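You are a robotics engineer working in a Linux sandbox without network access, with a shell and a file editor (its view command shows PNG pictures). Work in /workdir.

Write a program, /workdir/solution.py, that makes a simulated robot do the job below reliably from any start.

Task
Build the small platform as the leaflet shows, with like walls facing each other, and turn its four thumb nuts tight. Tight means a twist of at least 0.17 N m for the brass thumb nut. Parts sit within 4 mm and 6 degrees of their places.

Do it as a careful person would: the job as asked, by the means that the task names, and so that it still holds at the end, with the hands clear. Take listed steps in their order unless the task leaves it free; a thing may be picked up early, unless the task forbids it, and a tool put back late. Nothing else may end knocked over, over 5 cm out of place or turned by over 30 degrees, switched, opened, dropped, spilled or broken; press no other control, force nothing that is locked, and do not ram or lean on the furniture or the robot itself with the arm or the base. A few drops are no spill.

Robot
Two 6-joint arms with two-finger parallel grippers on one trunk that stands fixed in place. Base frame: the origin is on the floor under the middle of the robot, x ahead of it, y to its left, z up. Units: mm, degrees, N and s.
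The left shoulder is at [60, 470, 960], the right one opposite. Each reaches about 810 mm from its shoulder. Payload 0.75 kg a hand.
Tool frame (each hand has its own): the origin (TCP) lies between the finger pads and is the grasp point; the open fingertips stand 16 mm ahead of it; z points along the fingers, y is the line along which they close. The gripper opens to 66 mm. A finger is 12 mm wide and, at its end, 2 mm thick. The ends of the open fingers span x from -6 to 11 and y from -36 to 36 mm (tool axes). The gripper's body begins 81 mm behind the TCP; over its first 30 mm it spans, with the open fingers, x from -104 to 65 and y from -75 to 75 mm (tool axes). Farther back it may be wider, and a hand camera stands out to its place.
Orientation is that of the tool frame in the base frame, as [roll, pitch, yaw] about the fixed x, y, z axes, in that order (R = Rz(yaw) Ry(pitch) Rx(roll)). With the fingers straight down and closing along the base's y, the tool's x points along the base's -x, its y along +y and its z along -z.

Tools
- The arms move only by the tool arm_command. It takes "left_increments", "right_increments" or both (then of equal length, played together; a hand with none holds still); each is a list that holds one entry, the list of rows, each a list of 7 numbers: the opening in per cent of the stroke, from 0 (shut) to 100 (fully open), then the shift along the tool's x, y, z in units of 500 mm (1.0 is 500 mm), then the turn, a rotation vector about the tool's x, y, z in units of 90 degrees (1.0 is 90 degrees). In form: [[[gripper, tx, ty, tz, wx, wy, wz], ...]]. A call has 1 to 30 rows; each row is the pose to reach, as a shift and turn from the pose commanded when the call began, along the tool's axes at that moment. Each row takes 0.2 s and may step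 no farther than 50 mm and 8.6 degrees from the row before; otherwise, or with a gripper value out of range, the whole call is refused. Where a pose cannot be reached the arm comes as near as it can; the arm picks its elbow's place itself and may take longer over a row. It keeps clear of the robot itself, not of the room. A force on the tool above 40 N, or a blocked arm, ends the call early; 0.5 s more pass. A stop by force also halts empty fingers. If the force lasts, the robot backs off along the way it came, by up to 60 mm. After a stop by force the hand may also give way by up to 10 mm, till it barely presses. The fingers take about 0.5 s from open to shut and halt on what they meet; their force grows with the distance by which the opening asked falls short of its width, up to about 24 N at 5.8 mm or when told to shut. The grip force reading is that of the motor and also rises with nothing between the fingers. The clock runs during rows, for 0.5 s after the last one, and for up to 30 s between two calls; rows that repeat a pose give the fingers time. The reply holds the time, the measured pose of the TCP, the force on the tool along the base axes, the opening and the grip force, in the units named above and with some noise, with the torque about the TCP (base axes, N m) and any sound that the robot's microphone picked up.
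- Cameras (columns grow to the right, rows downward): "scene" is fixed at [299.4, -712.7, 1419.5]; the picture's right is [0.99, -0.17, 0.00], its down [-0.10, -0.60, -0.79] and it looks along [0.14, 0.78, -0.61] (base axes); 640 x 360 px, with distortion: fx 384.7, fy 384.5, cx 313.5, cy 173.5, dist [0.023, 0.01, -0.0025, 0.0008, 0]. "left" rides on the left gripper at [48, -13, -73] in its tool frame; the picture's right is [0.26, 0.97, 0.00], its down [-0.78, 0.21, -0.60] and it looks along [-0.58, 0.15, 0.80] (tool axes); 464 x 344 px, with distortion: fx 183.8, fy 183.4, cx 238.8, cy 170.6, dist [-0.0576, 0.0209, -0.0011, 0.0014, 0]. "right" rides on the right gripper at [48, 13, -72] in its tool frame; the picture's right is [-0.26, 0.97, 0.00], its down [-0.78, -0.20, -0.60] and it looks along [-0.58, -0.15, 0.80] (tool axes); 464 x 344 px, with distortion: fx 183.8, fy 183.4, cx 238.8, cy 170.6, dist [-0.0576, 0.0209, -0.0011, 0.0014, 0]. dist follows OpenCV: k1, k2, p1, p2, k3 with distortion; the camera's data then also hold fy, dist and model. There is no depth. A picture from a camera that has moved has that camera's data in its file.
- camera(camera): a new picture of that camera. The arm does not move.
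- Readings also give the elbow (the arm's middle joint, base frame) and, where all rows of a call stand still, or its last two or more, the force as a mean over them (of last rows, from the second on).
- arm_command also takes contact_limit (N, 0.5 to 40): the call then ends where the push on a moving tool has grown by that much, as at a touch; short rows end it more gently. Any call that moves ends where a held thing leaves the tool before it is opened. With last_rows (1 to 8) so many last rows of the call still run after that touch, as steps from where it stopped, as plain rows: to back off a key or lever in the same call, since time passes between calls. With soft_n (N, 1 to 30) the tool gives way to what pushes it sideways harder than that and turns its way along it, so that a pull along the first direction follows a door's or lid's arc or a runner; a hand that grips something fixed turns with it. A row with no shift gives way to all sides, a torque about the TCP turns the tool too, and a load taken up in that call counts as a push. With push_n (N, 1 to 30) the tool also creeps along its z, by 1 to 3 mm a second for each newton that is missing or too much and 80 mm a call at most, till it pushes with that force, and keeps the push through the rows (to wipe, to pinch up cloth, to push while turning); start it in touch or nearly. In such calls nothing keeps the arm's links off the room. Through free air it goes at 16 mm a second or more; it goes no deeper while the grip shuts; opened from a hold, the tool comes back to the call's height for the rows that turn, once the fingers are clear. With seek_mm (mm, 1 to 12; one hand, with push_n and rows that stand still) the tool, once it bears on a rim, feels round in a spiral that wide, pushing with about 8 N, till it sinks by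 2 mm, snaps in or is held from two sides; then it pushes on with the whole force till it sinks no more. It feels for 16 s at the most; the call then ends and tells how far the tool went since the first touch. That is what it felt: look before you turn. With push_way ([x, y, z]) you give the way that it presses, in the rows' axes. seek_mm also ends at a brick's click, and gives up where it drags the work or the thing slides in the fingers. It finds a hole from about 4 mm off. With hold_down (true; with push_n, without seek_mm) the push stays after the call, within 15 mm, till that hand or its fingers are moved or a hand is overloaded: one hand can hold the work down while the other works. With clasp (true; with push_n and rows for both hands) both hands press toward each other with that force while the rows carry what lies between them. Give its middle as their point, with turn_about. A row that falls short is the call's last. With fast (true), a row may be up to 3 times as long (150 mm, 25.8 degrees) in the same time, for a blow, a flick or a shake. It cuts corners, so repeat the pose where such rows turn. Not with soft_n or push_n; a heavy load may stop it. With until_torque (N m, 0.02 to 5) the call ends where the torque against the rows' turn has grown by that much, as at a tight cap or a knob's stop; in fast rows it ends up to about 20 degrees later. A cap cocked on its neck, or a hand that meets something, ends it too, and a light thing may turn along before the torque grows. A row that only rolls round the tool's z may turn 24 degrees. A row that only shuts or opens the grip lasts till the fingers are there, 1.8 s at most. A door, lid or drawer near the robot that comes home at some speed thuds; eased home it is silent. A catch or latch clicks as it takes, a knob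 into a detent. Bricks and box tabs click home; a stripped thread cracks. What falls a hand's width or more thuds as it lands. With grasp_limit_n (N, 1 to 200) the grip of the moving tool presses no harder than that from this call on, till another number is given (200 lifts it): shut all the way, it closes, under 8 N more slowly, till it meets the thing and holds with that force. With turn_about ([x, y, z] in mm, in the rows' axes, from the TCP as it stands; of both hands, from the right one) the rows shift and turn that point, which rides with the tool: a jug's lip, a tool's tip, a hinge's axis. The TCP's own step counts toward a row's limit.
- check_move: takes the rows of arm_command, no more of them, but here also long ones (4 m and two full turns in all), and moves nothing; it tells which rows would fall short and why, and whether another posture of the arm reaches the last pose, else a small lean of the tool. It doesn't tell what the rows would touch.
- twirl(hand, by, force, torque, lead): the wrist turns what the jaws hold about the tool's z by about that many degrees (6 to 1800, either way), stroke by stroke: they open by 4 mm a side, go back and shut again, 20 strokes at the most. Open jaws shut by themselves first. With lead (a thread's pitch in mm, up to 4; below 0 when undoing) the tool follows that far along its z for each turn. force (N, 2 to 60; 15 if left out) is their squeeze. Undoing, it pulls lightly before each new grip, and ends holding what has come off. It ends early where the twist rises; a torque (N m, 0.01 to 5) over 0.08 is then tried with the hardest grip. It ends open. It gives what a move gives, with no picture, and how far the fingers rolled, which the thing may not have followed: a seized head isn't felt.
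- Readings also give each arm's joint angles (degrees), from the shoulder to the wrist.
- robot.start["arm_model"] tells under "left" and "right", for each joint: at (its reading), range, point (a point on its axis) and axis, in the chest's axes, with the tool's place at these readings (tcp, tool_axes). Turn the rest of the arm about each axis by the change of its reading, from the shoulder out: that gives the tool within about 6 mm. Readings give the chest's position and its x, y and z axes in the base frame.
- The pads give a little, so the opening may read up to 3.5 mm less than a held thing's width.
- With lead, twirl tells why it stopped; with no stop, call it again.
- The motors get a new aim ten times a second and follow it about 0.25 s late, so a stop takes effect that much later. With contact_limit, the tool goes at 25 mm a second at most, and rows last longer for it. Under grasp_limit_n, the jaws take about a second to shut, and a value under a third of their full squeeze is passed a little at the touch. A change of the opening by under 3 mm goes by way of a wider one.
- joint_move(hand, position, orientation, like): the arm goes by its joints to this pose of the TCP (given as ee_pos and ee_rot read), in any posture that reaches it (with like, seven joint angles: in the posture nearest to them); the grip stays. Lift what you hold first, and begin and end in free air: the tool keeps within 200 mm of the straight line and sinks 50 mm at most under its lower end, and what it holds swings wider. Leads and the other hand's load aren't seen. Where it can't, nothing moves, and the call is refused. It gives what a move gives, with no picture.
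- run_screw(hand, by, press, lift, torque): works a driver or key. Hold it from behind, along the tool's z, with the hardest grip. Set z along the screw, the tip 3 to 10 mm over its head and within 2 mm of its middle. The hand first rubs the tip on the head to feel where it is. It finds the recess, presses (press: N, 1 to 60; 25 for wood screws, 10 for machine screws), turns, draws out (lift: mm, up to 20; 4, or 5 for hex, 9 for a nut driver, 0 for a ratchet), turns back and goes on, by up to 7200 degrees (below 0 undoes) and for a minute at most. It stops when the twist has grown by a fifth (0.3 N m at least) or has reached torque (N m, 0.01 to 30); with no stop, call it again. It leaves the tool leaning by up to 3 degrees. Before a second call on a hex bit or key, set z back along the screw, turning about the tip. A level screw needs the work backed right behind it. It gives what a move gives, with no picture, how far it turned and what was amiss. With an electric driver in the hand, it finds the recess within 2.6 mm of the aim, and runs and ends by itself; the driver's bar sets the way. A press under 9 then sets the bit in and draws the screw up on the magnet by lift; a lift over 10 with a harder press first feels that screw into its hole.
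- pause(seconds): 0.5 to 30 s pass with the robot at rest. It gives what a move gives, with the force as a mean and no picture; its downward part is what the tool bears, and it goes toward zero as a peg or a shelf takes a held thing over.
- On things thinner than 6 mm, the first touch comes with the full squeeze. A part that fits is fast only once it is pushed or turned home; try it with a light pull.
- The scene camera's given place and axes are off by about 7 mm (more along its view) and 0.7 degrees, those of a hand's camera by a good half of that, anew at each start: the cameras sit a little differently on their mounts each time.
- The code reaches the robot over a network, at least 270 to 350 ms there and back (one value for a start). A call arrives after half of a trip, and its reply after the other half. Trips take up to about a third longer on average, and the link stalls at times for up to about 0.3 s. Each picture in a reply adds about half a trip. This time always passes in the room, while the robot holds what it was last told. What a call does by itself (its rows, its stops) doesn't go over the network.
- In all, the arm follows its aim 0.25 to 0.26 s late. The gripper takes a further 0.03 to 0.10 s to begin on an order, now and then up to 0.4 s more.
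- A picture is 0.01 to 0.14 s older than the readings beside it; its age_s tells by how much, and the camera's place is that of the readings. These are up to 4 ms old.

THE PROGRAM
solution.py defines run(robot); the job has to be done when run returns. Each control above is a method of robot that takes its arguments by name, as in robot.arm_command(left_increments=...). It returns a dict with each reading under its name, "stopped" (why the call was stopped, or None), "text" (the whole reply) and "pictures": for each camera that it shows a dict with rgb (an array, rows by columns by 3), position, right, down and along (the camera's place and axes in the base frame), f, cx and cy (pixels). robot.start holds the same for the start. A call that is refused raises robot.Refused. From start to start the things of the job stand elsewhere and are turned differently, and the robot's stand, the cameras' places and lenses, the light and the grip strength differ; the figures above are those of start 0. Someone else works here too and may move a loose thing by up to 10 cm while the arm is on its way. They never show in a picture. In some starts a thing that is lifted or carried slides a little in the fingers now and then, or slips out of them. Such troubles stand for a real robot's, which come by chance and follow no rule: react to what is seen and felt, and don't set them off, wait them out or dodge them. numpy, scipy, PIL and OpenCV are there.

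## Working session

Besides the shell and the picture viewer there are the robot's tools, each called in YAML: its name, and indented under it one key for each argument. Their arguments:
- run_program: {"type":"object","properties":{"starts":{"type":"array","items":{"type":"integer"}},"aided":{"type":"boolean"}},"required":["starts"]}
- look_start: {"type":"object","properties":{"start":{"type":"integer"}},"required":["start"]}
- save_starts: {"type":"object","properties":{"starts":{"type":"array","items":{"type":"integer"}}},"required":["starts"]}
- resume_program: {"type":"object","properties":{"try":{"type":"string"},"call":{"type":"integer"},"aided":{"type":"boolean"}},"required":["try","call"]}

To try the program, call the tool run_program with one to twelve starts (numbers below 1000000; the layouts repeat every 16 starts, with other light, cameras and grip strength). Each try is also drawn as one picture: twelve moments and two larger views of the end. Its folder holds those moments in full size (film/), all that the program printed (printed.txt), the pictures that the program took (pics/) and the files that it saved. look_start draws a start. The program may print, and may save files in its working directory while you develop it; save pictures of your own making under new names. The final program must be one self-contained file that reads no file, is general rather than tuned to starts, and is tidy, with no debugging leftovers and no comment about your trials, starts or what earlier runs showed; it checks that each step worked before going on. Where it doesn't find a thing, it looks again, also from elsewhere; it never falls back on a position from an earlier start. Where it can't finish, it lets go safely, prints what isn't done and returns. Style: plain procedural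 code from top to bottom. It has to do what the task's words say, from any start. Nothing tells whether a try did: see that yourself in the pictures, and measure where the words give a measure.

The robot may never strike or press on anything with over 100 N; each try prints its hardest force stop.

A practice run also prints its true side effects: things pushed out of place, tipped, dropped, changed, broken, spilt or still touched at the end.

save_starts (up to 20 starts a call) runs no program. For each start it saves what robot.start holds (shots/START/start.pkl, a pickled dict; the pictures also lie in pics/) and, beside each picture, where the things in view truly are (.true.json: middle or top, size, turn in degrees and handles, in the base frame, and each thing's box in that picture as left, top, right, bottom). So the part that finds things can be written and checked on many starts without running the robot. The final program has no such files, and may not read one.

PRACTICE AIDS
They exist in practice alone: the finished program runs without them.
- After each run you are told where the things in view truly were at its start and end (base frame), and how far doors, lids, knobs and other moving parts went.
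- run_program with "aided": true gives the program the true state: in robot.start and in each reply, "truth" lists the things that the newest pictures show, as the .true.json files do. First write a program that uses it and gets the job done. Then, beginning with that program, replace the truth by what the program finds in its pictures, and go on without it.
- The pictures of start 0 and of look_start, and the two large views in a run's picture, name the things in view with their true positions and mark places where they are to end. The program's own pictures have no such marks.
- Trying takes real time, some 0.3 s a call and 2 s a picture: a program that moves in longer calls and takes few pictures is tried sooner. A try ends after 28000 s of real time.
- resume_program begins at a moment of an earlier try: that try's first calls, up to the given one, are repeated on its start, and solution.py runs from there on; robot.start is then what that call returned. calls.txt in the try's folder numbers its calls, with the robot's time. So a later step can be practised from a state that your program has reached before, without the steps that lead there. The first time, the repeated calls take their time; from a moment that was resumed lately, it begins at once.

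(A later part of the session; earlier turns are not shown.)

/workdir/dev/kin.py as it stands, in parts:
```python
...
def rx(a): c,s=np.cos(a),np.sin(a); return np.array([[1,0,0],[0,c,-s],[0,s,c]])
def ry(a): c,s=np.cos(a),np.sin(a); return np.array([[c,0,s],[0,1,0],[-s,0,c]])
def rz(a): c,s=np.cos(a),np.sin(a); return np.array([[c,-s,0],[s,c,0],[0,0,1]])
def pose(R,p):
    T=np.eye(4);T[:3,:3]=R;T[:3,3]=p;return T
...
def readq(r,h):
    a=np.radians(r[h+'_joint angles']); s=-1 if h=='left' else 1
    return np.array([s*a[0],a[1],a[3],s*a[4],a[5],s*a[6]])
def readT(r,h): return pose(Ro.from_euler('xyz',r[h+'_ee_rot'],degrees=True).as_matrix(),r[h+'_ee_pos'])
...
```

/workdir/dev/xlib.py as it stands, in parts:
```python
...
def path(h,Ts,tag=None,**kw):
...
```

run_program:
  starts: [1,6,9,11]
  aided: true

```text
start 1: the program crashed; ended at 197 s after 114 calls; force stops 0; side effects: none; picture: runs/005_start1/film.png
truly, at the start (base frame, mm): platform base middle [498.0, -3.0, 805.0], turned 142.0 degrees; slotted post middle [288.0, -148.0, 790.0], turned -106.0 degrees; slotted post middle [389.0, -251.0, 790.0], turned 4.0 degrees; slotted post middle [439.0, -168.0, 790.0], turned -29.0 degrees; slotted post middle [459.0, -223.0, 790.0], turned -137.0 degrees; white wall panel middle [500.0, 317.0, 795.0], turned -9.0 degrees; black wall panel middle [494.0, 277.0, 795.0], turned -9.0 degrees; black wall panel middle [481.0, 198.0, 795.0], turned -9.0 degrees; white wall panel middle [488.0, 238.0, 795.0], turned -9.0 degrees; top plate middle [467.0, -384.0, 759.0], turned -76.0 degrees; brass thumb nut middle [295.0, 294.0, 748.0], turned -32.0 degrees; brass thumb nut middle [302.0, 88.0, 748.0], turned 166.0 degrees;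 brass thumb nut middle [293.0, -310.0, 748.0], turned -9.0 degrees; brass thumb nut middle [556.0, -199.0, 748.0], turned -97.0 degrees; plate rest middle [467.0, -384.0, 748.0], turned -76.0 degrees; panel rack middle [491.0, 258.0, 755.0], turned -99.0 degrees
truly, at the end (base frame, mm): platform base middle [498.0, -3.0, 805.0], turned 142.0 degrees; slotted post middle [288.0, -148.0, 790.0], turned -106.0 degrees; slotted post middle [389.0, -251.0, 790.0], turned 4.0 degrees; slotted post middle [439.0, -168.0, 790.0], turned -29.0 degrees; slotted post middle [459.0, -223.0, 790.0], turned -137.0 degrees; white wall panel middle [500.0, 317.0, 795.0], turned -9.0 degrees; black wall panel middle [494.0, 277.0, 795.0], turned -9.0 degrees; black wall panel middle [481.0, 198.0, 795.0], turned -9.0 degrees; white wall panel middle [488.0, 238.0, 795.0], turned -9.0 degrees; top plate middle [467.0, -384.0, 759.0], turned -76.0 degrees; brass thumb nut middle [302.0, 88.0, 748.0], turned 166.0 degrees; brass thumb nut middle [293.0, -310.0, 748.0], turned -9.0 degrees; brass thumb nut middle [556.0, -199.0, 748.0], turned -97.0 degrees; plate rest middle [467.0, -384.0, 748.0], turned -76.0 degrees; panel rack middle [491.0, 258.0, 755.0], turned -99.0 degrees
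Traceback (most recent call last):
  File "solution.py", line 63, in run
    try: main(robot)
         ~~~~^^^^^^^
  File "solution.py", line 96, in main
    t=ts[rng.integers(len(ts))] if rng.random()<.6 else [t for t in things.values() if t['name']==('platform base' if h=='left' or rng.random()<.5 else 'top plate')][0]
                                                        ~~~~~~~~~~~~~~~~~~~~~~~~~~~~~~~~~~~~~~~~~~~~~~~~~~~~~~~~~~~~~~~~~~~~~~~~~~~~~~~~~~~~~~~~~~~~~~~~~~~~~~~~~~~~~^^^
IndexError: list index out of range

start 6: the program crashed; ended at 129 s after 82 calls; force stops 0; side effects: none; picture: runs/005_start6/film.png
truly, at the start (base frame, mm): platform base middle [496.0, 74.0, 805.0], turned -93.0 degrees; slotted post middle [583.0, -118.0, 790.0], turned -43.0 degrees; slotted post middle [463.0, -148.0, 790.0], turned -101.0 degrees; slotted post middle [457.0, 272.0, 790.0], turned 50.0 degrees; slotted post middle [318.0, -38.0, 790.0], turned -111.0 degrees; white wall panel middle [587.0, 365.0, 795.0], turned -4.0 degrees; black wall panel middle [584.0, 326.0, 795.0], turned -4.0 degrees; black wall panel middle [579.0, 246.0, 795.0], turned -4.0 degrees; white wall panel middle [582.0, 286.0, 795.0], turned -4.0 degrees; top plate middle [468.0, -317.0, 759.0], turned -66.0 degrees; brass thumb nut middle [471.0, 375.0, 748.0], turned -131.0 degrees; brass thumb nut middle [401.0, 473.0, 748.0], turned -140.0 degrees; brass thumb nut middle [315.0, 18.0, 748.0], turned -22.0 degrees; brass thumb nut middle [638.0, -31.0, 748.0], turned -75.0 degrees; panel rack middle [583.0, 306.0, 755.0], turned -94.0 degrees
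truly, at the end (base frame, mm): platform base middle [496.0, 74.0, 805.0], turned -93.0 degrees; slotted post middle [583.0, -118.0, 790.0], turned -43.0 degrees; slotted post middle [463.0, -148.0, 790.0], turned -101.0 degrees; slotted post middle [457.0, 272.0, 790.0], turned 50.0 degrees; slotted post middle [318.0, -38.0, 790.0], turned -111.0 degrees; white wall panel middle [587.0, 365.0, 795.0], turned -4.0 degrees; black wall panel middle [584.0, 326.0, 795.0], turned -4.0 degrees; black wall panel middle [579.0, 246.0, 795.0], turned -4.0 degrees; white wall panel middle [582.0, 286.0, 795.0], turned -4.0 degrees; top plate middle [468.0, -317.0, 759.0], turned -66.0 degrees; brass thumb nut middle [471.0, 375.0, 748.0], turned -131.0 degrees; brass thumb nut middle [401.0, 473.0, 748.0], turned -140.0 degrees; brass thumb nut middle [315.0, 18.0, 748.0], turned -22.0 degrees; brass thumb nut middle [638.0, -31.0, 748.0], turned -75.0 degrees; plate rest middle [468.0, -317.0, 748.0], turned -66.0 degrees; panel rack middle [583.0, 306.0, 755.0], turned -94.0 degrees
Traceback (most recent call last):
  File "solution.py", line 63, in run
    try: main(robot)
         ~~~~^^^^^^^
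  File "solution.py", line 96, in main
    t=ts[rng.integers(len(ts))] if rng.random()<.6 else [t for t in things.values() if t['name']==('platform base' if h=='left' or rng.random()<.5 else 'top plate')][0]
                                                        ~~~~~~~~~~~~~~~~~~~~~~~~~~~~~~~~~~~~~~~~~~~~~~~~~~~~~~~~~~~~~~~~~~~~~~~~~~~~~~~~~~~~~~~~~~~~~~~~~~~~~~~~~~~~~^^^
IndexError: list index out of range

start 9: the program crashed; ended at 149 s after 90 calls; force stops 0; side effects: none; picture: runs/005_start9/film.png
truly, at the start (base frame, mm): platform base middle [386.0, 65.0, 805.0], turned 106.0 degrees; slotted post middle [557.0, -198.0, 790.0], turned 131.0 degrees; slotted post middle [519.0, -90.0, 790.0], turned -142.0 degrees; slotted post middle [434.0, -76.0, 790.0], turned 82.0 degrees; slotted post middle [405.0, -122.0, 790.0], turned 176.0 degrees; white wall panel middle [414.0, 397.0, 795.0], turned -18.0 degrees; black wall panel middle [402.0, 359.0, 795.0], turned -18.0 degrees; black wall panel middle [377.0, 283.0, 795.0], turned -18.0 degrees; white wall panel middle [390.0, 321.0, 795.0], turned -18.0 degrees; top plate middle [345.0, -339.0, 759.0], turned -81.0 degrees; brass thumb nut middle [271.0, 208.0, 748.0], turned -91.0 degrees; brass thumb nut middle [526.0, 212.0, 748.0], turned 154.0 degrees; brass thumb nut middle [480.0, -177.0, 748.0], turned 92.0 degrees; brass thumb nut middle [327.0, -146.0, 748.0], turned -57.0 degrees; panel rack middle [396.0, 340.0, 755.0], turned -108.0 degrees; leaflet middle [726.0, 55.0, 873.0], turned -89.0 degrees
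truly, at the end (base frame, mm): platform base middle [386.0, 65.0, 805.0], turned 106.0 degrees; slotted post middle [557.0, -198.0, 790.0], turned 131.0 degrees; slotted post middle [519.0, -90.0, 790.0], turned -142.0 degrees; slotted post middle [434.0, -76.0, 790.0], turned 82.0 degrees; slotted post middle [405.0, -122.0, 790.0], turned 176.0 degrees; white wall panel middle [414.0, 397.0, 795.0], turned -18.0 degrees; black wall panel middle [402.0, 359.0, 795.0], turned -18.0 degrees; black wall panel middle [377.0, 283.0, 795.0], turned -18.0 degrees; white wall panel middle [390.0, 321.0, 795.0], turned -18.0 degrees; top plate middle [345.0, -339.0, 759.0], turned -81.0 degrees; brass thumb nut middle [271.0, 208.0, 748.0], turned -91.0 degrees; brass thumb nut middle [526.0, 212.0, 748.0], turned 154.0 degrees; brass thumb nut middle [480.0, -177.0, 748.0], turned 92.0 degrees; brass thumb nut middle [327.0, -146.0, 748.0], turned -57.0 degrees; panel rack middle [396.0, 340.0, 755.0], turned -108.0 degrees; leaflet middle [726.0, 55.0, 873.0], turned -89.0 degrees
Traceback (most recent call last):
  File "solution.py", line 63, in run
    try: main(robot)
         ~~~~^^^^^^^
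  File "solution.py", line 96, in main
    t=ts[rng.integers(len(ts))] if rng.random()<.6 else [t for t in things.values() if t['name']==('platform base' if h=='left' or rng.random()<.5 else 'top plate')][0]
                                                        ~~~~~~~~~~~~~~~~~~~~~~~~~~~~~~~~~~~~~~~~~~~~~~~~~~~~~~~~~~~~~~~~~~~~~~~~~~~~~~~~~~~~~~~~~~~~~~~~~~~~~~~~~~~~~^^^
IndexError: list index out of range

start 11: the program crashed; ended at 127 s after 82 calls; force stops 0; side effects: none; picture: runs/005_start11/film.png
truly, at the start (base frame, mm): platform base middle [365.0, 150.0, 805.0], turned -3.0 degrees; slotted post middle [426.0, -137.0, 790.0], turned 134.0 degrees; slotted post middle [511.0, 40.0, 790.0], turned -24.0 degrees; slotted post middle [613.0, 123.0, 790.0], turned -83.0 degrees; slotted post middle [390.0, -74.0, 790.0], turned 32.0 degrees; white wall panel middle [516.0, 406.0, 795.0], turned -3.0 degrees; black wall panel middle [514.0, 367.0, 795.0], turned -3.0 degrees; black wall panel middle [510.0, 287.0, 795.0], turned -3.0 degrees; white wall panel middle [512.0, 327.0, 795.0], turned -3.0 degrees; top plate middle [401.0, -318.0, 759.0], turned -109.0 degrees; brass thumb nut middle [288.0, 468.0, 748.0], turned 168.0 degrees; brass thumb nut middle [317.0, 3.0, 748.0], turned -10.0 degrees; brass thumb nut middle [368.0, 7.0, 748.0], turned -114.0 degrees; panel rack middle [513.0, 347.0, 755.0], turned -93.0 degrees
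truly, at the end (base frame, mm): platform base middle [365.0, 150.0, 805.0], turned -3.0 degrees; slotted post middle [426.0, -137.0, 790.0], turned 134.0 degrees; slotted post middle [511.0, 40.0, 790.0], turned -24.0 degrees; slotted post middle [613.0, 123.0, 790.0], turned -83.0 degrees; slotted post middle [390.0, -74.0, 790.0], turned 32.0 degrees; white wall panel middle [516.0, 406.0, 795.0], turned -3.0 degrees; black wall panel middle [514.0, 367.0, 795.0], turned -3.0 degrees; black wall panel middle [510.0, 287.0, 795.0], turned -3.0 degrees; white wall panel middle [512.0, 327.0, 795.0], turned -3.0 degrees; top plate middle [401.0, -318.0, 759.0], turned -109.0 degrees; brass thumb nut middle [288.0, 468.0, 748.0], turned 168.0 degrees; brass thumb nut middle [317.0, 3.0, 748.0], turned -10.0 degrees; brass thumb nut middle [368.0, 7.0, 748.0], turned -114.0 degrees; panel rack middle [513.0, 347.0, 755.0], turned -93.0 degrees
Traceback (most recent call last):
  File "solution.py", line 63, in run
    try: main(robot)
         ~~~~^^^^^^^
  File "solution.py", line 96, in main
    t=ts[rng.integers(len(ts))] if rng.random()<.6 else [t for t in things.values() if t['name']==('platform base' if h=='left' or rng.random()<.5 else 'top plate')][0]
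                                                        ~~~~~~~~~~~~~~~~~~~~~~~~~~~~~~~~~~~~~~~~~~~~~~~~~~~~~~~~~~~~~~~~~~~~~~~~~~~~~~~~~~~~~~~~~~~~~~~~~~~~~~~~~~~~~^^^
IndexError: list index out of range
```

```bash
cd /workdir; cat > /tmp/t.py <<'E'
import sys; sys.path.insert(0,'dev')
from kin import *
import cv2
np.set_printoptions(precision=3,suppress=True,linewidth=200)
ims=[]
for s in [1,6,9,11]:
    L=pickle.load(open(f'runs/005_start{s}/log.pkl','rb'))
    done=set()
    for e in L:
        if e['tag']=='finger':
            h=e['kw']['camera']; p=e['r']['pictures'][h]; T=readT(e['last'],h)
            C=pose(np.array([p['right'],p['down'],p['along']]).T,p['position'])
            X=np.linalg.inv(T)@C
            if h not in done: print(s,h,X[:3,3],X[:3,:3].T.ravel(),p['f'],p['fy'],p['cx'],p['cy'],p['dist'],p['rgb'].shape)
            done.add(h)
            if s==1 and h=='left': print(e['last'][h+'_finger_gap'])
            if s==1 and h=='left' or e['last'][h+'_finger_gap']>60 and s==6: ims.append(p['rgb'][...,::-1])
g=lambda im:cv2.resize((255*(im/255.)**.5).astype(np.uint8),None,fx=1.3,fy=1.3,interpolation=cv2.INTER_CUBIC)
cv2.imwrite('v/a.png',np.vstack([np.hstack([g(i) for i in ims[:3]]),np.hstack([g(i) for i in ims[3:6]])]))
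for s in range(16):
    st=pickle.load(open(f'shots/{s}/start.pkl','rb'))
    for h in ['left','right']:
        p=st['pictures'][h]; X=np.linalg.inv(readT(st,h))@pose(np.array([p['right'],p['down'],p['along']]).T,p['position'])
        print(s,X[:3,3].round(1),X[:3,2],p['f'],p['cx'],p['cy'],p['rgb'].shape[:2],end=' | ')
    print()
E
python3 /tmp/t.py
```

```text
1 left [ 47.225 -10.973 -70.001] [ 0.255  0.967 -0.    -0.776  0.205 -0.597 -0.577  0.152  0.802] 183.8 183.4 238.8 170.6 [-0.058  0.021 -0.001  0.001  0.   ] (344, 464, 3)
46.0
25.7
10.0
0.0
66.2
1 right [ 48.506  13.608 -72.56 ] [-0.256  0.967 -0.001 -0.775 -0.206 -0.597 -0.577 -0.152  0.802] 183.8 183.4 238.8 170.6 [-0.058  0.021 -0.001  0.001  0.   ] (344, 464, 3)
6 left [ 47.536 -14.031 -71.683] [ 0.255  0.967 -0.    -0.775  0.204 -0.598 -0.578  0.153  0.801] 183.8 183.4 238.8 170.6 [-0.058  0.021 -0.001  0.001  0.   ] (344, 464, 3)
6 right [ 46.935  12.011 -72.033] [-0.255  0.967  0.    -0.775 -0.204 -0.598 -0.578 -0.153  0.802] 183.8 183.4 238.8 170.6 [-0.058  0.021 -0.001  0.001  0.   ] (344, 464, 3)
9 left [ 49.162 -13.465 -72.548] [ 0.257  0.966  0.    -0.776  0.206 -0.596 -0.576  0.153  0.803] 183.8 183.4 238.8 170.6 [-0.058  0.021 -0.001  0.001  0.   ] (344, 464, 3)
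9 right [ 48.862  11.882 -72.469] [-0.256  0.967 -0.    -0.775 -0.205 -0.597 -0.577 -0.153  0.802] 183.8 183.4 238.8 170.6 [-0.058  0.021 -0.001  0.001  0.   ] (344, 464, 3)
11 left [ 49.806 -12.924 -72.191] [ 0.256  0.967  0.002 -0.775  0.207 -0.598 -0.578  0.152  0.802] 183.8 183.4 238.8 170.6 [-0.058  0.021 -0.001  0.001  0.   ] (344, 464, 3)
11 right [ 48.881  12.109 -72.707] [-0.254  0.967 -0.    -0.776 -0.204 -0.596 -0.577 -0.151  0.803] 183.8 183.4 238.8 170.6 [-0.058  0.021 -0.001  0.001  0.   ] (344, 464, 3)
0 [ 49.8 -13.2 -72. ] [-0.577  0.154  0.802] 183.8 238.8 170.6 (344, 464) | 0 [ 46.9  11.8 -72.5] [-0.577 -0.151  0.802] 183.8 238.8 170.6 (344, 464) | 
1 [ 45.4 -11.8 -70.2] [-0.577  0.154  0.802] 183.8 238.8 170.6 (344, 464) | 1 [ 49.4  13.2 -72.5] [-0.576 -0.153  0.803] 183.8 238.8 170.6 (344, 464) | 
2 [ 46.8 -13.2 -72.1] [-0.577  0.153  0.802] 183.8 238.8 170.6 (344, 464) | 2 [ 48.8  14.1 -72.6] [-0.577 -0.153  0.803] 183.8 238.8 170.6 (344, 464) | 
3 [ 47.3 -14.  -71.9] [-0.578  0.153  0.802] 183.8 238.8 170.6 (344, 464) | 3 [ 48.1  14.3 -72.6] [-0.578 -0.153  0.801] 183.8 238.8 170.6 (344, 464) | 
4 [ 48.4 -14.3 -71.8] [-0.576  0.153  0.803] 183.8 238.8 170.6 (344, 464) | 4 [ 47.1  14.1 -72.4] [-0.577 -0.152  0.802] 183.8 238.8 170.6 (344, 464) | 
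5 [ 47.8 -13.8 -71.9] [-0.577  0.152  0.803] 183.8 238.8 170.6 (344, 464) | 5 [ 48.2  14.4 -72.4] [-0.575 -0.153  0.803] 183.8 238.8 170.6 (344, 464) | 
6 [ 48.8 -14.3 -71.8] [-0.578  0.152  0.802] 183.8 238.8 170.6 (344, 464) | 6 [ 47.1  13.3 -72.8] [-0.578 -0.152  0.802] 183.8 238.8 170.6 (344, 464) | 
7 [ 47.3 -12.3 -72. ] [-0.577  0.153  0.802] 183.8 238.8 170.6 (344, 464) | 7 [ 49.3  12.9 -72.3] [-0.577 -0.152  0.802] 183.8 238.8 170.6 (344, 464) | 
8 [ 48.8 -13.9 -71.8] [-0.577  0.152  0.802] 183.8 238.8 170.6 (344, 464) | 8 [ 47.3  13.4 -72.6] [-0.578 -0.153  0.801] 183.8 238.8 170.6 (344, 464) | 
9 [ 49.6 -12.7 -71.9] [-0.577  0.153  0.802] 183.8 238.8 170.6 (344, 464) | 9 [ 47.8  11.6 -72.3] [-0.576 -0.151  0.803] 183.8 238.8 170.6 (344, 464) | 
10 [ 49.2 -14.  -71.6] [-0.578  0.153  0.801] 183.8 238.8 170.6 (344, 464) | 10 [ 46.6  12.7 -72.3] [-0.578 -0.153  0.801] 183.8 238.8 170.6 (344, 464) | 
11 [ 49.7 -12.5 -71.9] [-0.577  0.152  0.802] 183.8 238.8 170.6 (344, 464) | 11 [ 48.2  12.  -72.4] [-0.577 -0.154  0.802] 183.8 238.8 170.6 (344, 464) | 
12 [ 48.5 -14.1 -71.2] [-0.578  0.153  0.802] 183.8 238.8 170.6 (344, 464) | 12 [ 47.1  13.1 -72.6] [-0.576 -0.152  0.803] 183.8 238.8 170.6 (344, 464) | 
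13 [ 47.8 -14.  -71.7] [-0.578  0.152  0.802] 183.8 238.8 170.6 (344, 464) | 13 [ 47.6  14.  -72.7] [-0.578 -0.153  0.802] 183.8 238.8 170.6 (344, 464) | 
14 [ 48.9 -14.  -71.7] [-0.577  0.152  0.803] 183.8 238.8 170.6 (344, 464) | 14 [ 47.2  13.3 -72.5] [-0.577 -0.153  0.803] 183.8 238.8 170.6 (344, 464) | 
15 [ 49.4 -11.8 -71.8] [-0.577  0.154  0.802] 183.8 238.8 170.6 (344, 464) | 15 [ 47.8  11.2 -72.3] [-0.578 -0.152  0.802] 183.8 238.8 170.6 (344, 464) | 
```

View /workdir/v/a.png

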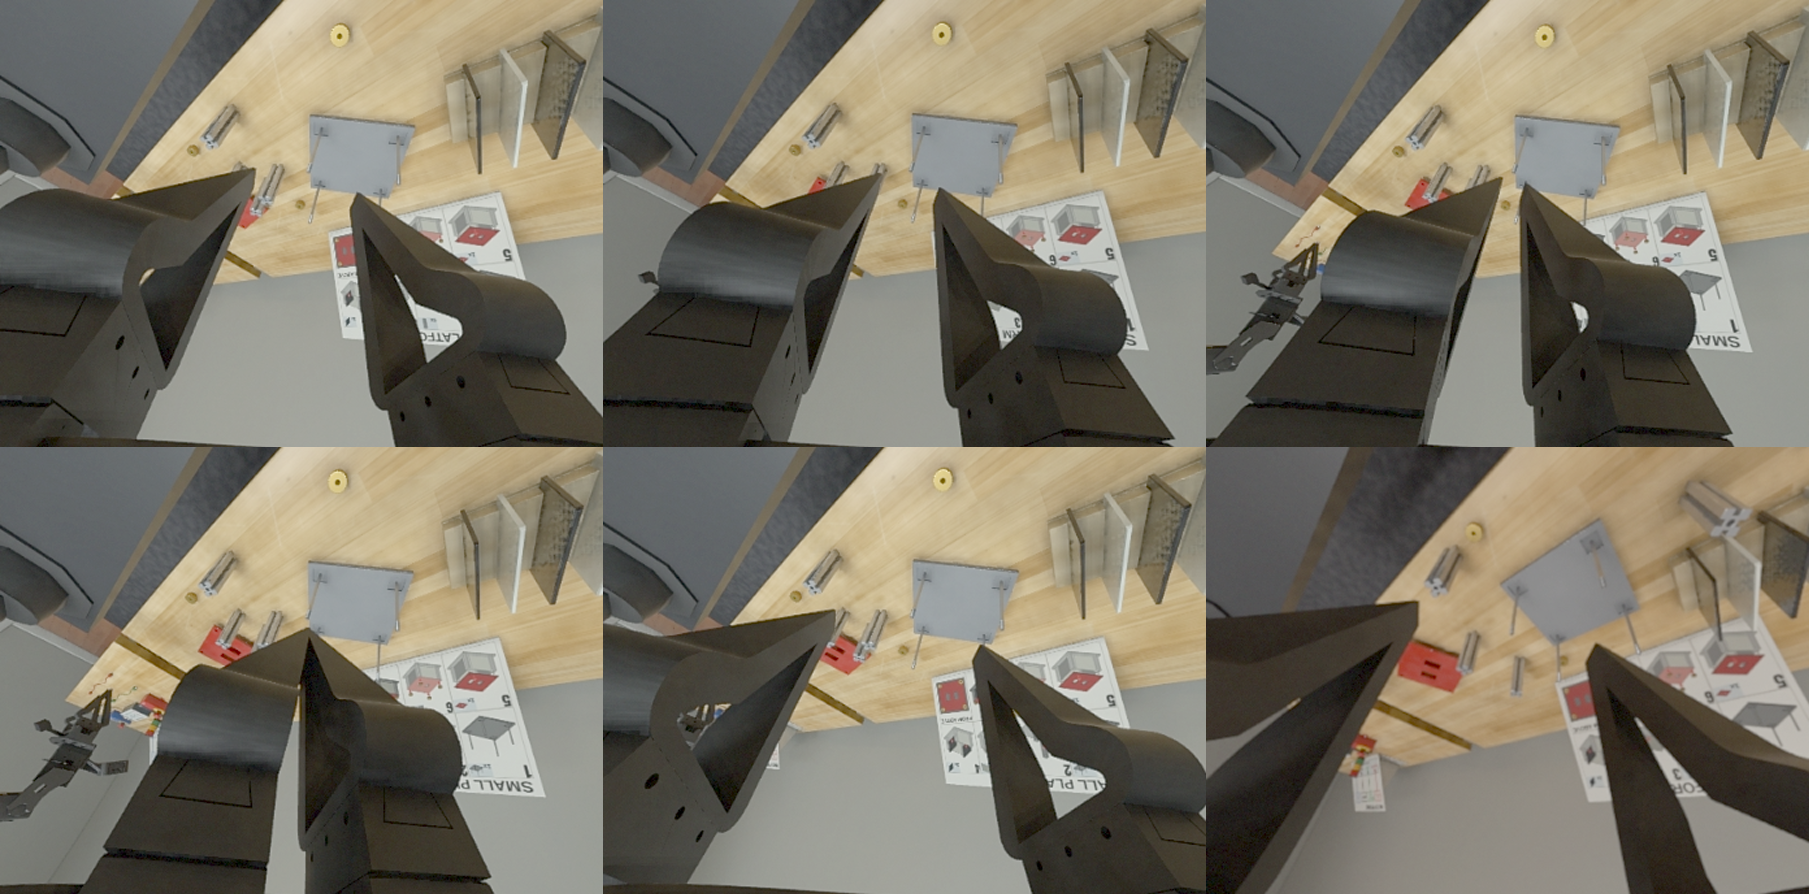

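```bash
cd /workdir; cat > dev/vis0.py <<'E'
from kin import *
import cv2
DIM=dict(S=67.,rod=3.,pocket=13.5,thick=10.,top=129.,tip=3.,tipr=1.5,half=90.,post=12.5,slot=3.5,depth=6.,bore=4.5,hole=4.5,win0=12.,win1=38.,winw=18.,nut=12.,nuth=3.5,ph=80.,pw=60.,pt=2.5,thread=111.)
Z=np.array([0,0,1.])
def seg(a,b,n1,n2,n,r=0,m=0.):
    a,b=np.array(a,float),np.array(b,float); t=m+(1-2*m)*(np.arange(n)[:,None]+.5)/n
    return np.hstack([a+t*(b-a),np.tile(np.r_[(b-a)/np.linalg.norm(b-a),n1,n2,r],(n,1))])
def ring(c,r,n,side,up):
    a=np.arange(n)*2*np.pi/n; u=np.c_[np.cos(a),np.sin(a),0*a]
    return np.hstack([c+r*u,np.cross(Z,u),side*u if side else np.tile(up*Z,(n,1)),np.tile(up*Z,(n,1)),np.zeros((n,1))])
def rect(c,hx,hy,n,side,up):
    k=[np.array(c)+[x*hx,y*hy,0] for x,y in[(1,-1),(1,1),(-1,1),(-1,-1),(1,-1)]]
    return np.vstack([seg(k[i],k[i+1],side*np.array(u) if side else up*Z,up*Z,n[i%2]) for i,u in enumerate([(1,0,0),(0,1,0),(-1,0,0),(0,-1,0)])])
def block(hx,hy,h,n,nz):
    return np.vstack([rect([0,0,h],hx,hy,n,1,1),rect([0,0,0],hx,hy,n,1,-1)]+[seg([x*hx,y*hy,0],[x*hx,y*hy,h],[x,0,0],[0,y,0],nz) for x in(1,-1) for y in(1,-1)])
def four(E): return np.vstack([np.hstack([(E[:,:12].reshape(-1,3)@rz(k*np.pi/2).T).reshape(-1,12),E[:,12:]]) for k in range(4)])
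def shapes(d):
    g=type('o',(),d); S=g.S; X=[1,0,0]
    base=np.vstack([block(g.half,g.half,g.thick,(30,30),1),four(np.vstack([rect([S,S,g.thick],g.pocket,g.pocket,(4,4),0,1)]+[seg([S,S,15],[S,S,122],Z,Z,20,s*g.rod) for s in(1,-1)]))])
    a,s,b=g.post,g.slot,g.post-g.depth
    post=np.vstack([ring([0,0,100],g.bore,12,0,1),four(np.vstack([seg([a,a,0],[a,a,100],X,[0,1,0],16),seg([b,-s,100],[b,s,100],Z,Z,2,m=.15)]+[e for k in(1,-1) for e in(seg([a,k*s,100],[a,k*a,100],X,Z,4,m=.1),seg([a,k*s,0],[a,k*a,0],X,-Z,3,m=.1),seg([a,k*s,100],[b,k*s,100],Z,Z,2,m=.15),seg([a,k*s,0],[a,k*s,100],X,X,8))]))])
    plate=np.vstack([block(g.ph,g.ph,6,(30,30),1),four(ring([S,S,6],g.hole,10,0,1))]+[rect([k*(g.win0+g.win1)/2,0,6],(g.win1-g.win0)/2,g.winw,(6,5),0,1) for k in(1,-1)])
    nut=np.vstack([ring([0,0,16],g.nut,24,1,1),ring([0,0,0],g.nut,24,1,-1),ring([0,0,16],g.nuth,10,0,1)]+[seg([0,0,0],[0,0,16],Z,Z,4,k*g.nut) for k in(1,-1)])
    return dict(base=base,post=post,plate=plate,nut=nut,panel=block(g.pw,g.pt,95,(1,24),16),rack=np.zeros((0,13)))
SOLID=dict(base=[([0,0,5],[90,90,5])],post=[([0,0,50],[12.5,12.5,50])],plate=[([0,0,3],[80,80,3])],nut=[([0,0,8],[9,9,8])],panel=[([0,0,47.5],[60,2.5,47.5])],rack=[([0,0,15],[85,50,15])])
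EDGES=shapes(DIM)
def make_shot(p,T):
    lg=np.log(p['rgb'].astype(np.float32)+12)
    f=np.dstack([lg.mean(2),1.5*(lg[...,0]-lg[...,1]),1.5*(lg[...,1]-lg[...,2])])
    return dict(rgb=p['rgb'],feat=cv2.GaussianBlur(f,(0,0),.6),T=T,K=(p['f'],p['fy'],p['cx'],p['cy']),dist=np.array(p['dist']),mask=np.ones(f.shape[:2],bool))
def project(s,X):
    c=(X-s['T'][:3,3])@s['T'][:3,:3]; z=np.maximum(c[...,2],1e-3); x,y=np.clip(c[...,0]/z,-3,3),np.clip(c[...,1]/z,-3,3)
    k1,k2,p1,p2,k3=s['dist']; r=x*x+y*y; m=1+r*(k1+r*(k2+r*k3)); fx,fy,cx,cy=s['K']
    return np.stack([fx*(x*m+2*p1*x*y+p2*(r+2*x*x))+cx,fy*(y*m+p1*(r+2*y*y)+2*p2*x*y)+cy],-1)
def rays(s,uv):
    fx,fy,cx,cy=s['K']
    n=cv2.undistortPointsIter(np.array(uv,float).reshape(-1,1,2),np.array([[fx,0,cx],[0,fy,cy],[0,0,1]]),s['dist'],None,None,(3,30,1e-6))[:,0]
    d=np.c_[n,np.ones(len(n))]@s['T'][:3,:3].T
    return d/np.linalg.norm(d,axis=1)[:,None]
def unit(v): return v/(np.linalg.norm(v,axis=-1,keepdims=True)+1e-12)
def points(s,t,E):
    R,o=t['T'][:3,:3],t['T'][:3,3]; v=(s['T'][:3,3]-o)@R-E[:,:3]; D=E[:,3:6]; r=E[:,12:]
    w=v-D*np.sum(v*D,1)[:,None]; k=np.minimum(abs(r)/(np.linalg.norm(w,axis=1)[:,None]+1e-6),1); w=unit(w)
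    P=E[:,:3]+r*np.sqrt(1-k*k)*np.cross(D,w)+abs(r)*k*w
    v=unit(v); ok=np.where(r[:,0]!=0,k[:,0]<.7,np.maximum(np.sum(v*E[:,6:9],1),np.sum(v*E[:,9:12],1))>.08)
    return P@R.T+o,D@R.T,ok
def hidden(eye,X,things):
    out=np.zeros(len(X),bool)
    for t in things:
        R,o=t['T'][:3,:3],t['T'][:3,3]
        for c,h in SOLID[t['kind']]:
            e=(eye-o)@R-c; d=(X-eye)@R+1e-9; h=np.array(h)-.7
            a,b=(-h-e)/d,(h-e)/d; lo,hi=np.minimum(a,b).max(1),np.maximum(a,b).min(1)
            out|=(lo<hi)&(lo<1)&(hi>0)
    return out
def visible(s,t,things):
    X,D,ok=points(s,t,EDGES[t['kind']]); uv=project(s,X); H,W=s['mask'].shape
    ok&=(uv[:,0]>3)&(uv[:,0]<W-4)&(uv[:,1]>3)&(uv[:,1]<H-4); i=np.nonzero(ok)[0]
    i=i[s['mask'][uv[i,1].round().astype(int),uv[i,0].round().astype(int)]]
    return i[~hidden(s['T'][:3,3],X[i],things)]
def measure(s,X,D,sig):
    uv=project(s,X); t=unit(project(s,X+.1*D)-uv); n=t[:,::-1]*[1,-1]
    k=np.arange(-int(5*sig)-4,int(5*sig)+5)*.5
    pr=sum(cv2.remap(s['feat'],(uv[:,None]+k[None,:,None]*n[:,None]+a*t[:,None]).astype(np.float32),None,cv2.INTER_CUBIC,borderMode=cv2.BORDER_REPLICATE) for a in(-1,0,1))/3
    g=np.linalg.norm(pr[:,2:]-pr[:,:-2],axis=2); a,b,c=g[:,:-2],g[:,1:-1],g[:,2:]
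    peak=(b>=a)&(b>c); pos=k[2:-2]+np.clip(.25*(c-a)/np.maximum(2*b-a-c,1e-6),-.25,.25)
    st=peak*b*b/(b*b+.06**2)*np.sqrt(np.minimum(b,.3)/.3)
    return uv,n,pos,st
def fit(shots,things,free,sigs,world=None):
    """free: list of (item,pivot,6xk basis)"""
    world=world or things; off=np.cumsum([0]+[B.shape[1] for _,_,B in free]); u=np.zeros(off[-1]); out=[]
    for sig in sigs:
        J,POS,ST,out=[],[],[],[]
        for s in shots:
            for t in things:
                i=visible(s,t,world)
                if not len(i): continue
                X,D,_=points(s,t,EDGES[t['kind']][i]); uv,n,pos,st=measure(s,X,D,sig)
                g=np.stack([np.sum((project(s,X+.01*e)-uv)*n,1)*100 for e in np.eye(3)],1); j=np.zeros((len(i),len(u)))
                for k,(it,pv,B) in enumerate(free):
                    if it is s or it is t: j[:,off[k]:off[k+1]]=(1 if it is t else -1)*np.hstack([g,np.cross(X-pv,g)])@B
                J.append(j);POS.append(pos);ST.append(st);out.append([s,t,i,uv,n])
        if not J: return 0,[]
        J,POS,ST=np.vstack(J),np.vstack(POS),np.vstack(ST); du=np.zeros(len(u))
        for _ in range(6):
            w=ST*np.exp(-.5*((POS-(J@du)[:,None])/sig)**2); tot=w.sum(1); r=(w*POS).sum(1)/(tot+1e-9); W=tot/(tot+.25)/(4*sig*sig)
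            du=np.linalg.solve(J.T@(J*W[:,None])+np.eye(len(u)),J.T@(W*r)-u)
        u+=du
        for k,(it,pv,B) in enumerate(free):
            x=B@du[off[k]:off[k+1]]; R=Ro.from_rotvec(x[3:]).as_matrix(); it['T']=pose(R,pv+x[:3]-R@pv)@it['T']
    k=0
    for o in out:
        m=len(o[2]); o[3]=o[3]+o[4]*r[k:k+m,None]; o.append((tot/(tot+.25))[k:k+m]); k+=m
    return np.mean(tot/(tot+.25)),out
def basis(t,r): 
    B=np.diag(np.r_[np.broadcast_to(t,3),np.radians(np.broadcast_to(r,3))]); return B[:,B.any(0)]
def draw(s,things,sc=2,gam=.7):
    im=cv2.resize((255*(s['rgb'][...,::-1]/255.)**gam).astype(np.uint8),None,fx=sc,fy=sc,interpolation=cv2.INTER_CUBIC)
    for t in things:
        i=visible(s,t,things)
        if len(i):
            for p in project(s,points(s,t,EDGES[t['kind']][i])[0]): cv2.circle(im,tuple((((p+.5)*sc-.5)*16).astype(int)),16,(0,255,0),-1,16,4)
    return im
KIND={'platform base':'base','slotted post':'post','white wall panel':'panel','black wall panel':'panel','top plate':'plate','brass thumb nut':'nut','panel rack':'rack'}
def truth_things(L):
    d={}
    for e in L:
        for t in e['r'].get('truth',[]):
            if t['name'] in KIND: d[(t['name'],tuple(t['centre']))]=dict(kind=KIND[t['name']],name=t['name'],T=pose(rz(np.radians(t['yaw'])),t['centre'][:2]+[t['foot_top_z'][0]]))
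    return list(d.values())
def camT(p): 
    R=np.array([p['right'],p['down'],p['along']]).T; return pose(Ro.from_matrix(R).as_matrix(),p['position'])
E
cat > dev/a1.py <<'E'
from vis0 import *
import sys
np.set_printoptions(precision=2,suppress=True,linewidth=200)
for run in sys.argv[1:]:
    L=pickle.load(open(f'/workdir/runs/{run}/log.pkl','rb')); things=truth_things(L); print(run,len(things)); shots=[]
    for h in['left','right']:
        es=[e for e in L if e['tag'] in('view','survey') and e['kw']['camera']==h]
        if len(es)<10: continue
        mx=np.percentile([e['r']['pictures'][h]['rgb'][...,0] for e in es],75,axis=0)
        mask=cv2.erode((mx>80).astype(np.uint8),np.ones((9,9)))>0
        for e in es:
            p=e['r']['pictures'][h]; s=make_shot(p,camT(p)); s['mask']=mask; s['read']=readT(e['last'],h); s['h']=h; s['T0']=s['T'].copy(); s['cmd']=e['cmd'][h]; s['q']=readq(e['last'],h); best=(0,None)
            for a in(-4,-2,0,2,4):
                for b in(-4,-2,0,2,4):
                    s['T']=s['T0']@pose(rx(np.radians(a))@ry(np.radians(b)),[0,0,0])
                    sc,out=fit([s],things,[(s,s['T'][:3,3],basis(10,3))],[5,3,2,1.2,.8])
                    if sc>best[0]: best=(sc,s['T'],sum(len(o[2]) for o in out))
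            s['T']=best[1]; s['score']=best[0]; shots.append(s)
            R=rz(s['q'][0])
            print(h[0],np.degrees(s['q']).round(0),'%.2f'%best[0],best[2],(s['T'][:3,3]-s['T0'][:3,3])@R,np.degrees(Ro.from_matrix(s['T'][:3,:3]@s['T0'][:3,:3].T).as_rotvec())@R)
    pickle.dump((things,shots),open(f'/workdir/runs/{run}/fit.pkl','wb'))
    cv2.imwrite('/workdir/v/a.png',np.vstack([np.hstack([draw(s,things,2) for s in shots[k:k+2]]) for k in(4,8)]))
E
cd dev; export OPENBLAS_NUM_THREADS=1; time python3 a1.py 005_start6
```

```text
005_start6 15
l [ 10. -15. 105.  -0.  77.   0.] 0.63 531 [ 9.34 -1.21 -3.54] [0.14 2.98 0.66]
l [-25.  -9. 100.  -0.  71.  -0.] 0.65 1109 [ 9.61 10.85 -6.63] [-0.81  3.28  0.46]
l [-55.  -2.  92.  -0.  71.   0.] 0.61 1497 [ 3.3  12.76 -6.04] [-0.84  2.91  0.66]
l [-58.  -4. 130.  -3.  25.  21.] 0.61 939 [  3.61  14.06 -10.22] [-1.44  2.27  0.98]
l [-14. -16. 141.   1.  26. 132.] 0.62 956 [ 10.31   1.16 -10.92] [-1.19  2.99  0.78]
l [-57.  27.  72.   0.  82.  47.] 0.62 700 [ 2.66 14.27 -8.59] [-1.75  2.69  0.47]
l [-20.  13. 107.   0.  32.  25.] 0.59 476 [ 8.83  9.16 -7.85] [-0.82  2.03  0.97]
l [ -22.  -13.  136.   10.   29. -132.] 0.67 264 [  5.61  11.6  -14.79] [-1.38  3.76  1.22]
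l [-20.   5. 111.   0.  36. -57.] 0.66 539 [ 5.06 13.6  -8.11] [-1.39  3.23  0.74]
l [ -42.   16.  101.   -0.   35. -144.] 0.57 707 [  3.74   7.18 -15.88] [-1.2   3.74  0.82]
l [-45.  47.  45.  -0.  90. -45.] 0.60 497 [ 1.59 12.74 -8.65] [-0.46  4.09  0.52]
l [-42.  24.  79.  -0.  65.  -2.] 0.61 860 [ 4.5  12.86 -6.82] [-0.71  3.07  0.74]
l [-14.  -6. 125.   0.  48.  -8.] 0.66 511 [ 6.5   5.25 -8.29] [0.15 2.71 1.28]
l [-12.  15.  95.  -1.  57.  46.] 0.64 653 [ 8.47  3.05 -7.55] [-0.35  2.38  0.85]
l [  6.   3. 110.   0.  68. 104.] 0.62 1473 [ 7.26 -3.34 -9.8 ] [-1.1   2.8   0.97]
l [-42.  12. 100.   0.  40.  35.] 0.63 966 [ 7.74 12.51 -9.56] [-1.33  2.62  0.88]
l [-40.  29.  70.  -0.  68.  88.] 0.63 859 [  5.6    6.99 -11.91] [-1.52  2.43  0.49]
l [-14.  14.  92.  -0.  76. -45.] 0.63 444 [ 2.44 11.16 -4.63] [-0.95  3.29  0.42]
l [-41.  13.  99.  -1.  40. 103.] 0.62 820 [  7.15   9.03 -13.14] [-1.92  2.41  0.43]
l [ -1. -40. 154.   1.  37. -41.] 0.67 390 [  7.54   4.71 -10.02] [-0.29  2.77  1.18]
l [-20. -26. 146.   6.  32. -51.] 0.63 497 [ 8.87 12.09 -6.39] [-0.57  4.    1.17]
l [-43.  48.  42.   0.  92.  -8.] 0.55 680 [ 0.79 13.45 -7.35] [-0.59  2.82  0.38]
l [-56.  19.  83.  -1.  65. 140.] 0.67 324 [  0.81   8.06 -12.67] [-2.16  2.8   0.4 ]
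l [-24.  -4. 117.  -1.  53.  22.] 0.65 902 [ 7.91  8.   -5.92] [-0.57  2.88  0.87]
l [ -2.  -2. 121.  -0.  62. -22.] 0.64 145 [ 4.47 -2.42 -2.21] [1.26 3.12 1.57]
real	1m9.438s
user	1m9.149s
sys	0m0.200s
```

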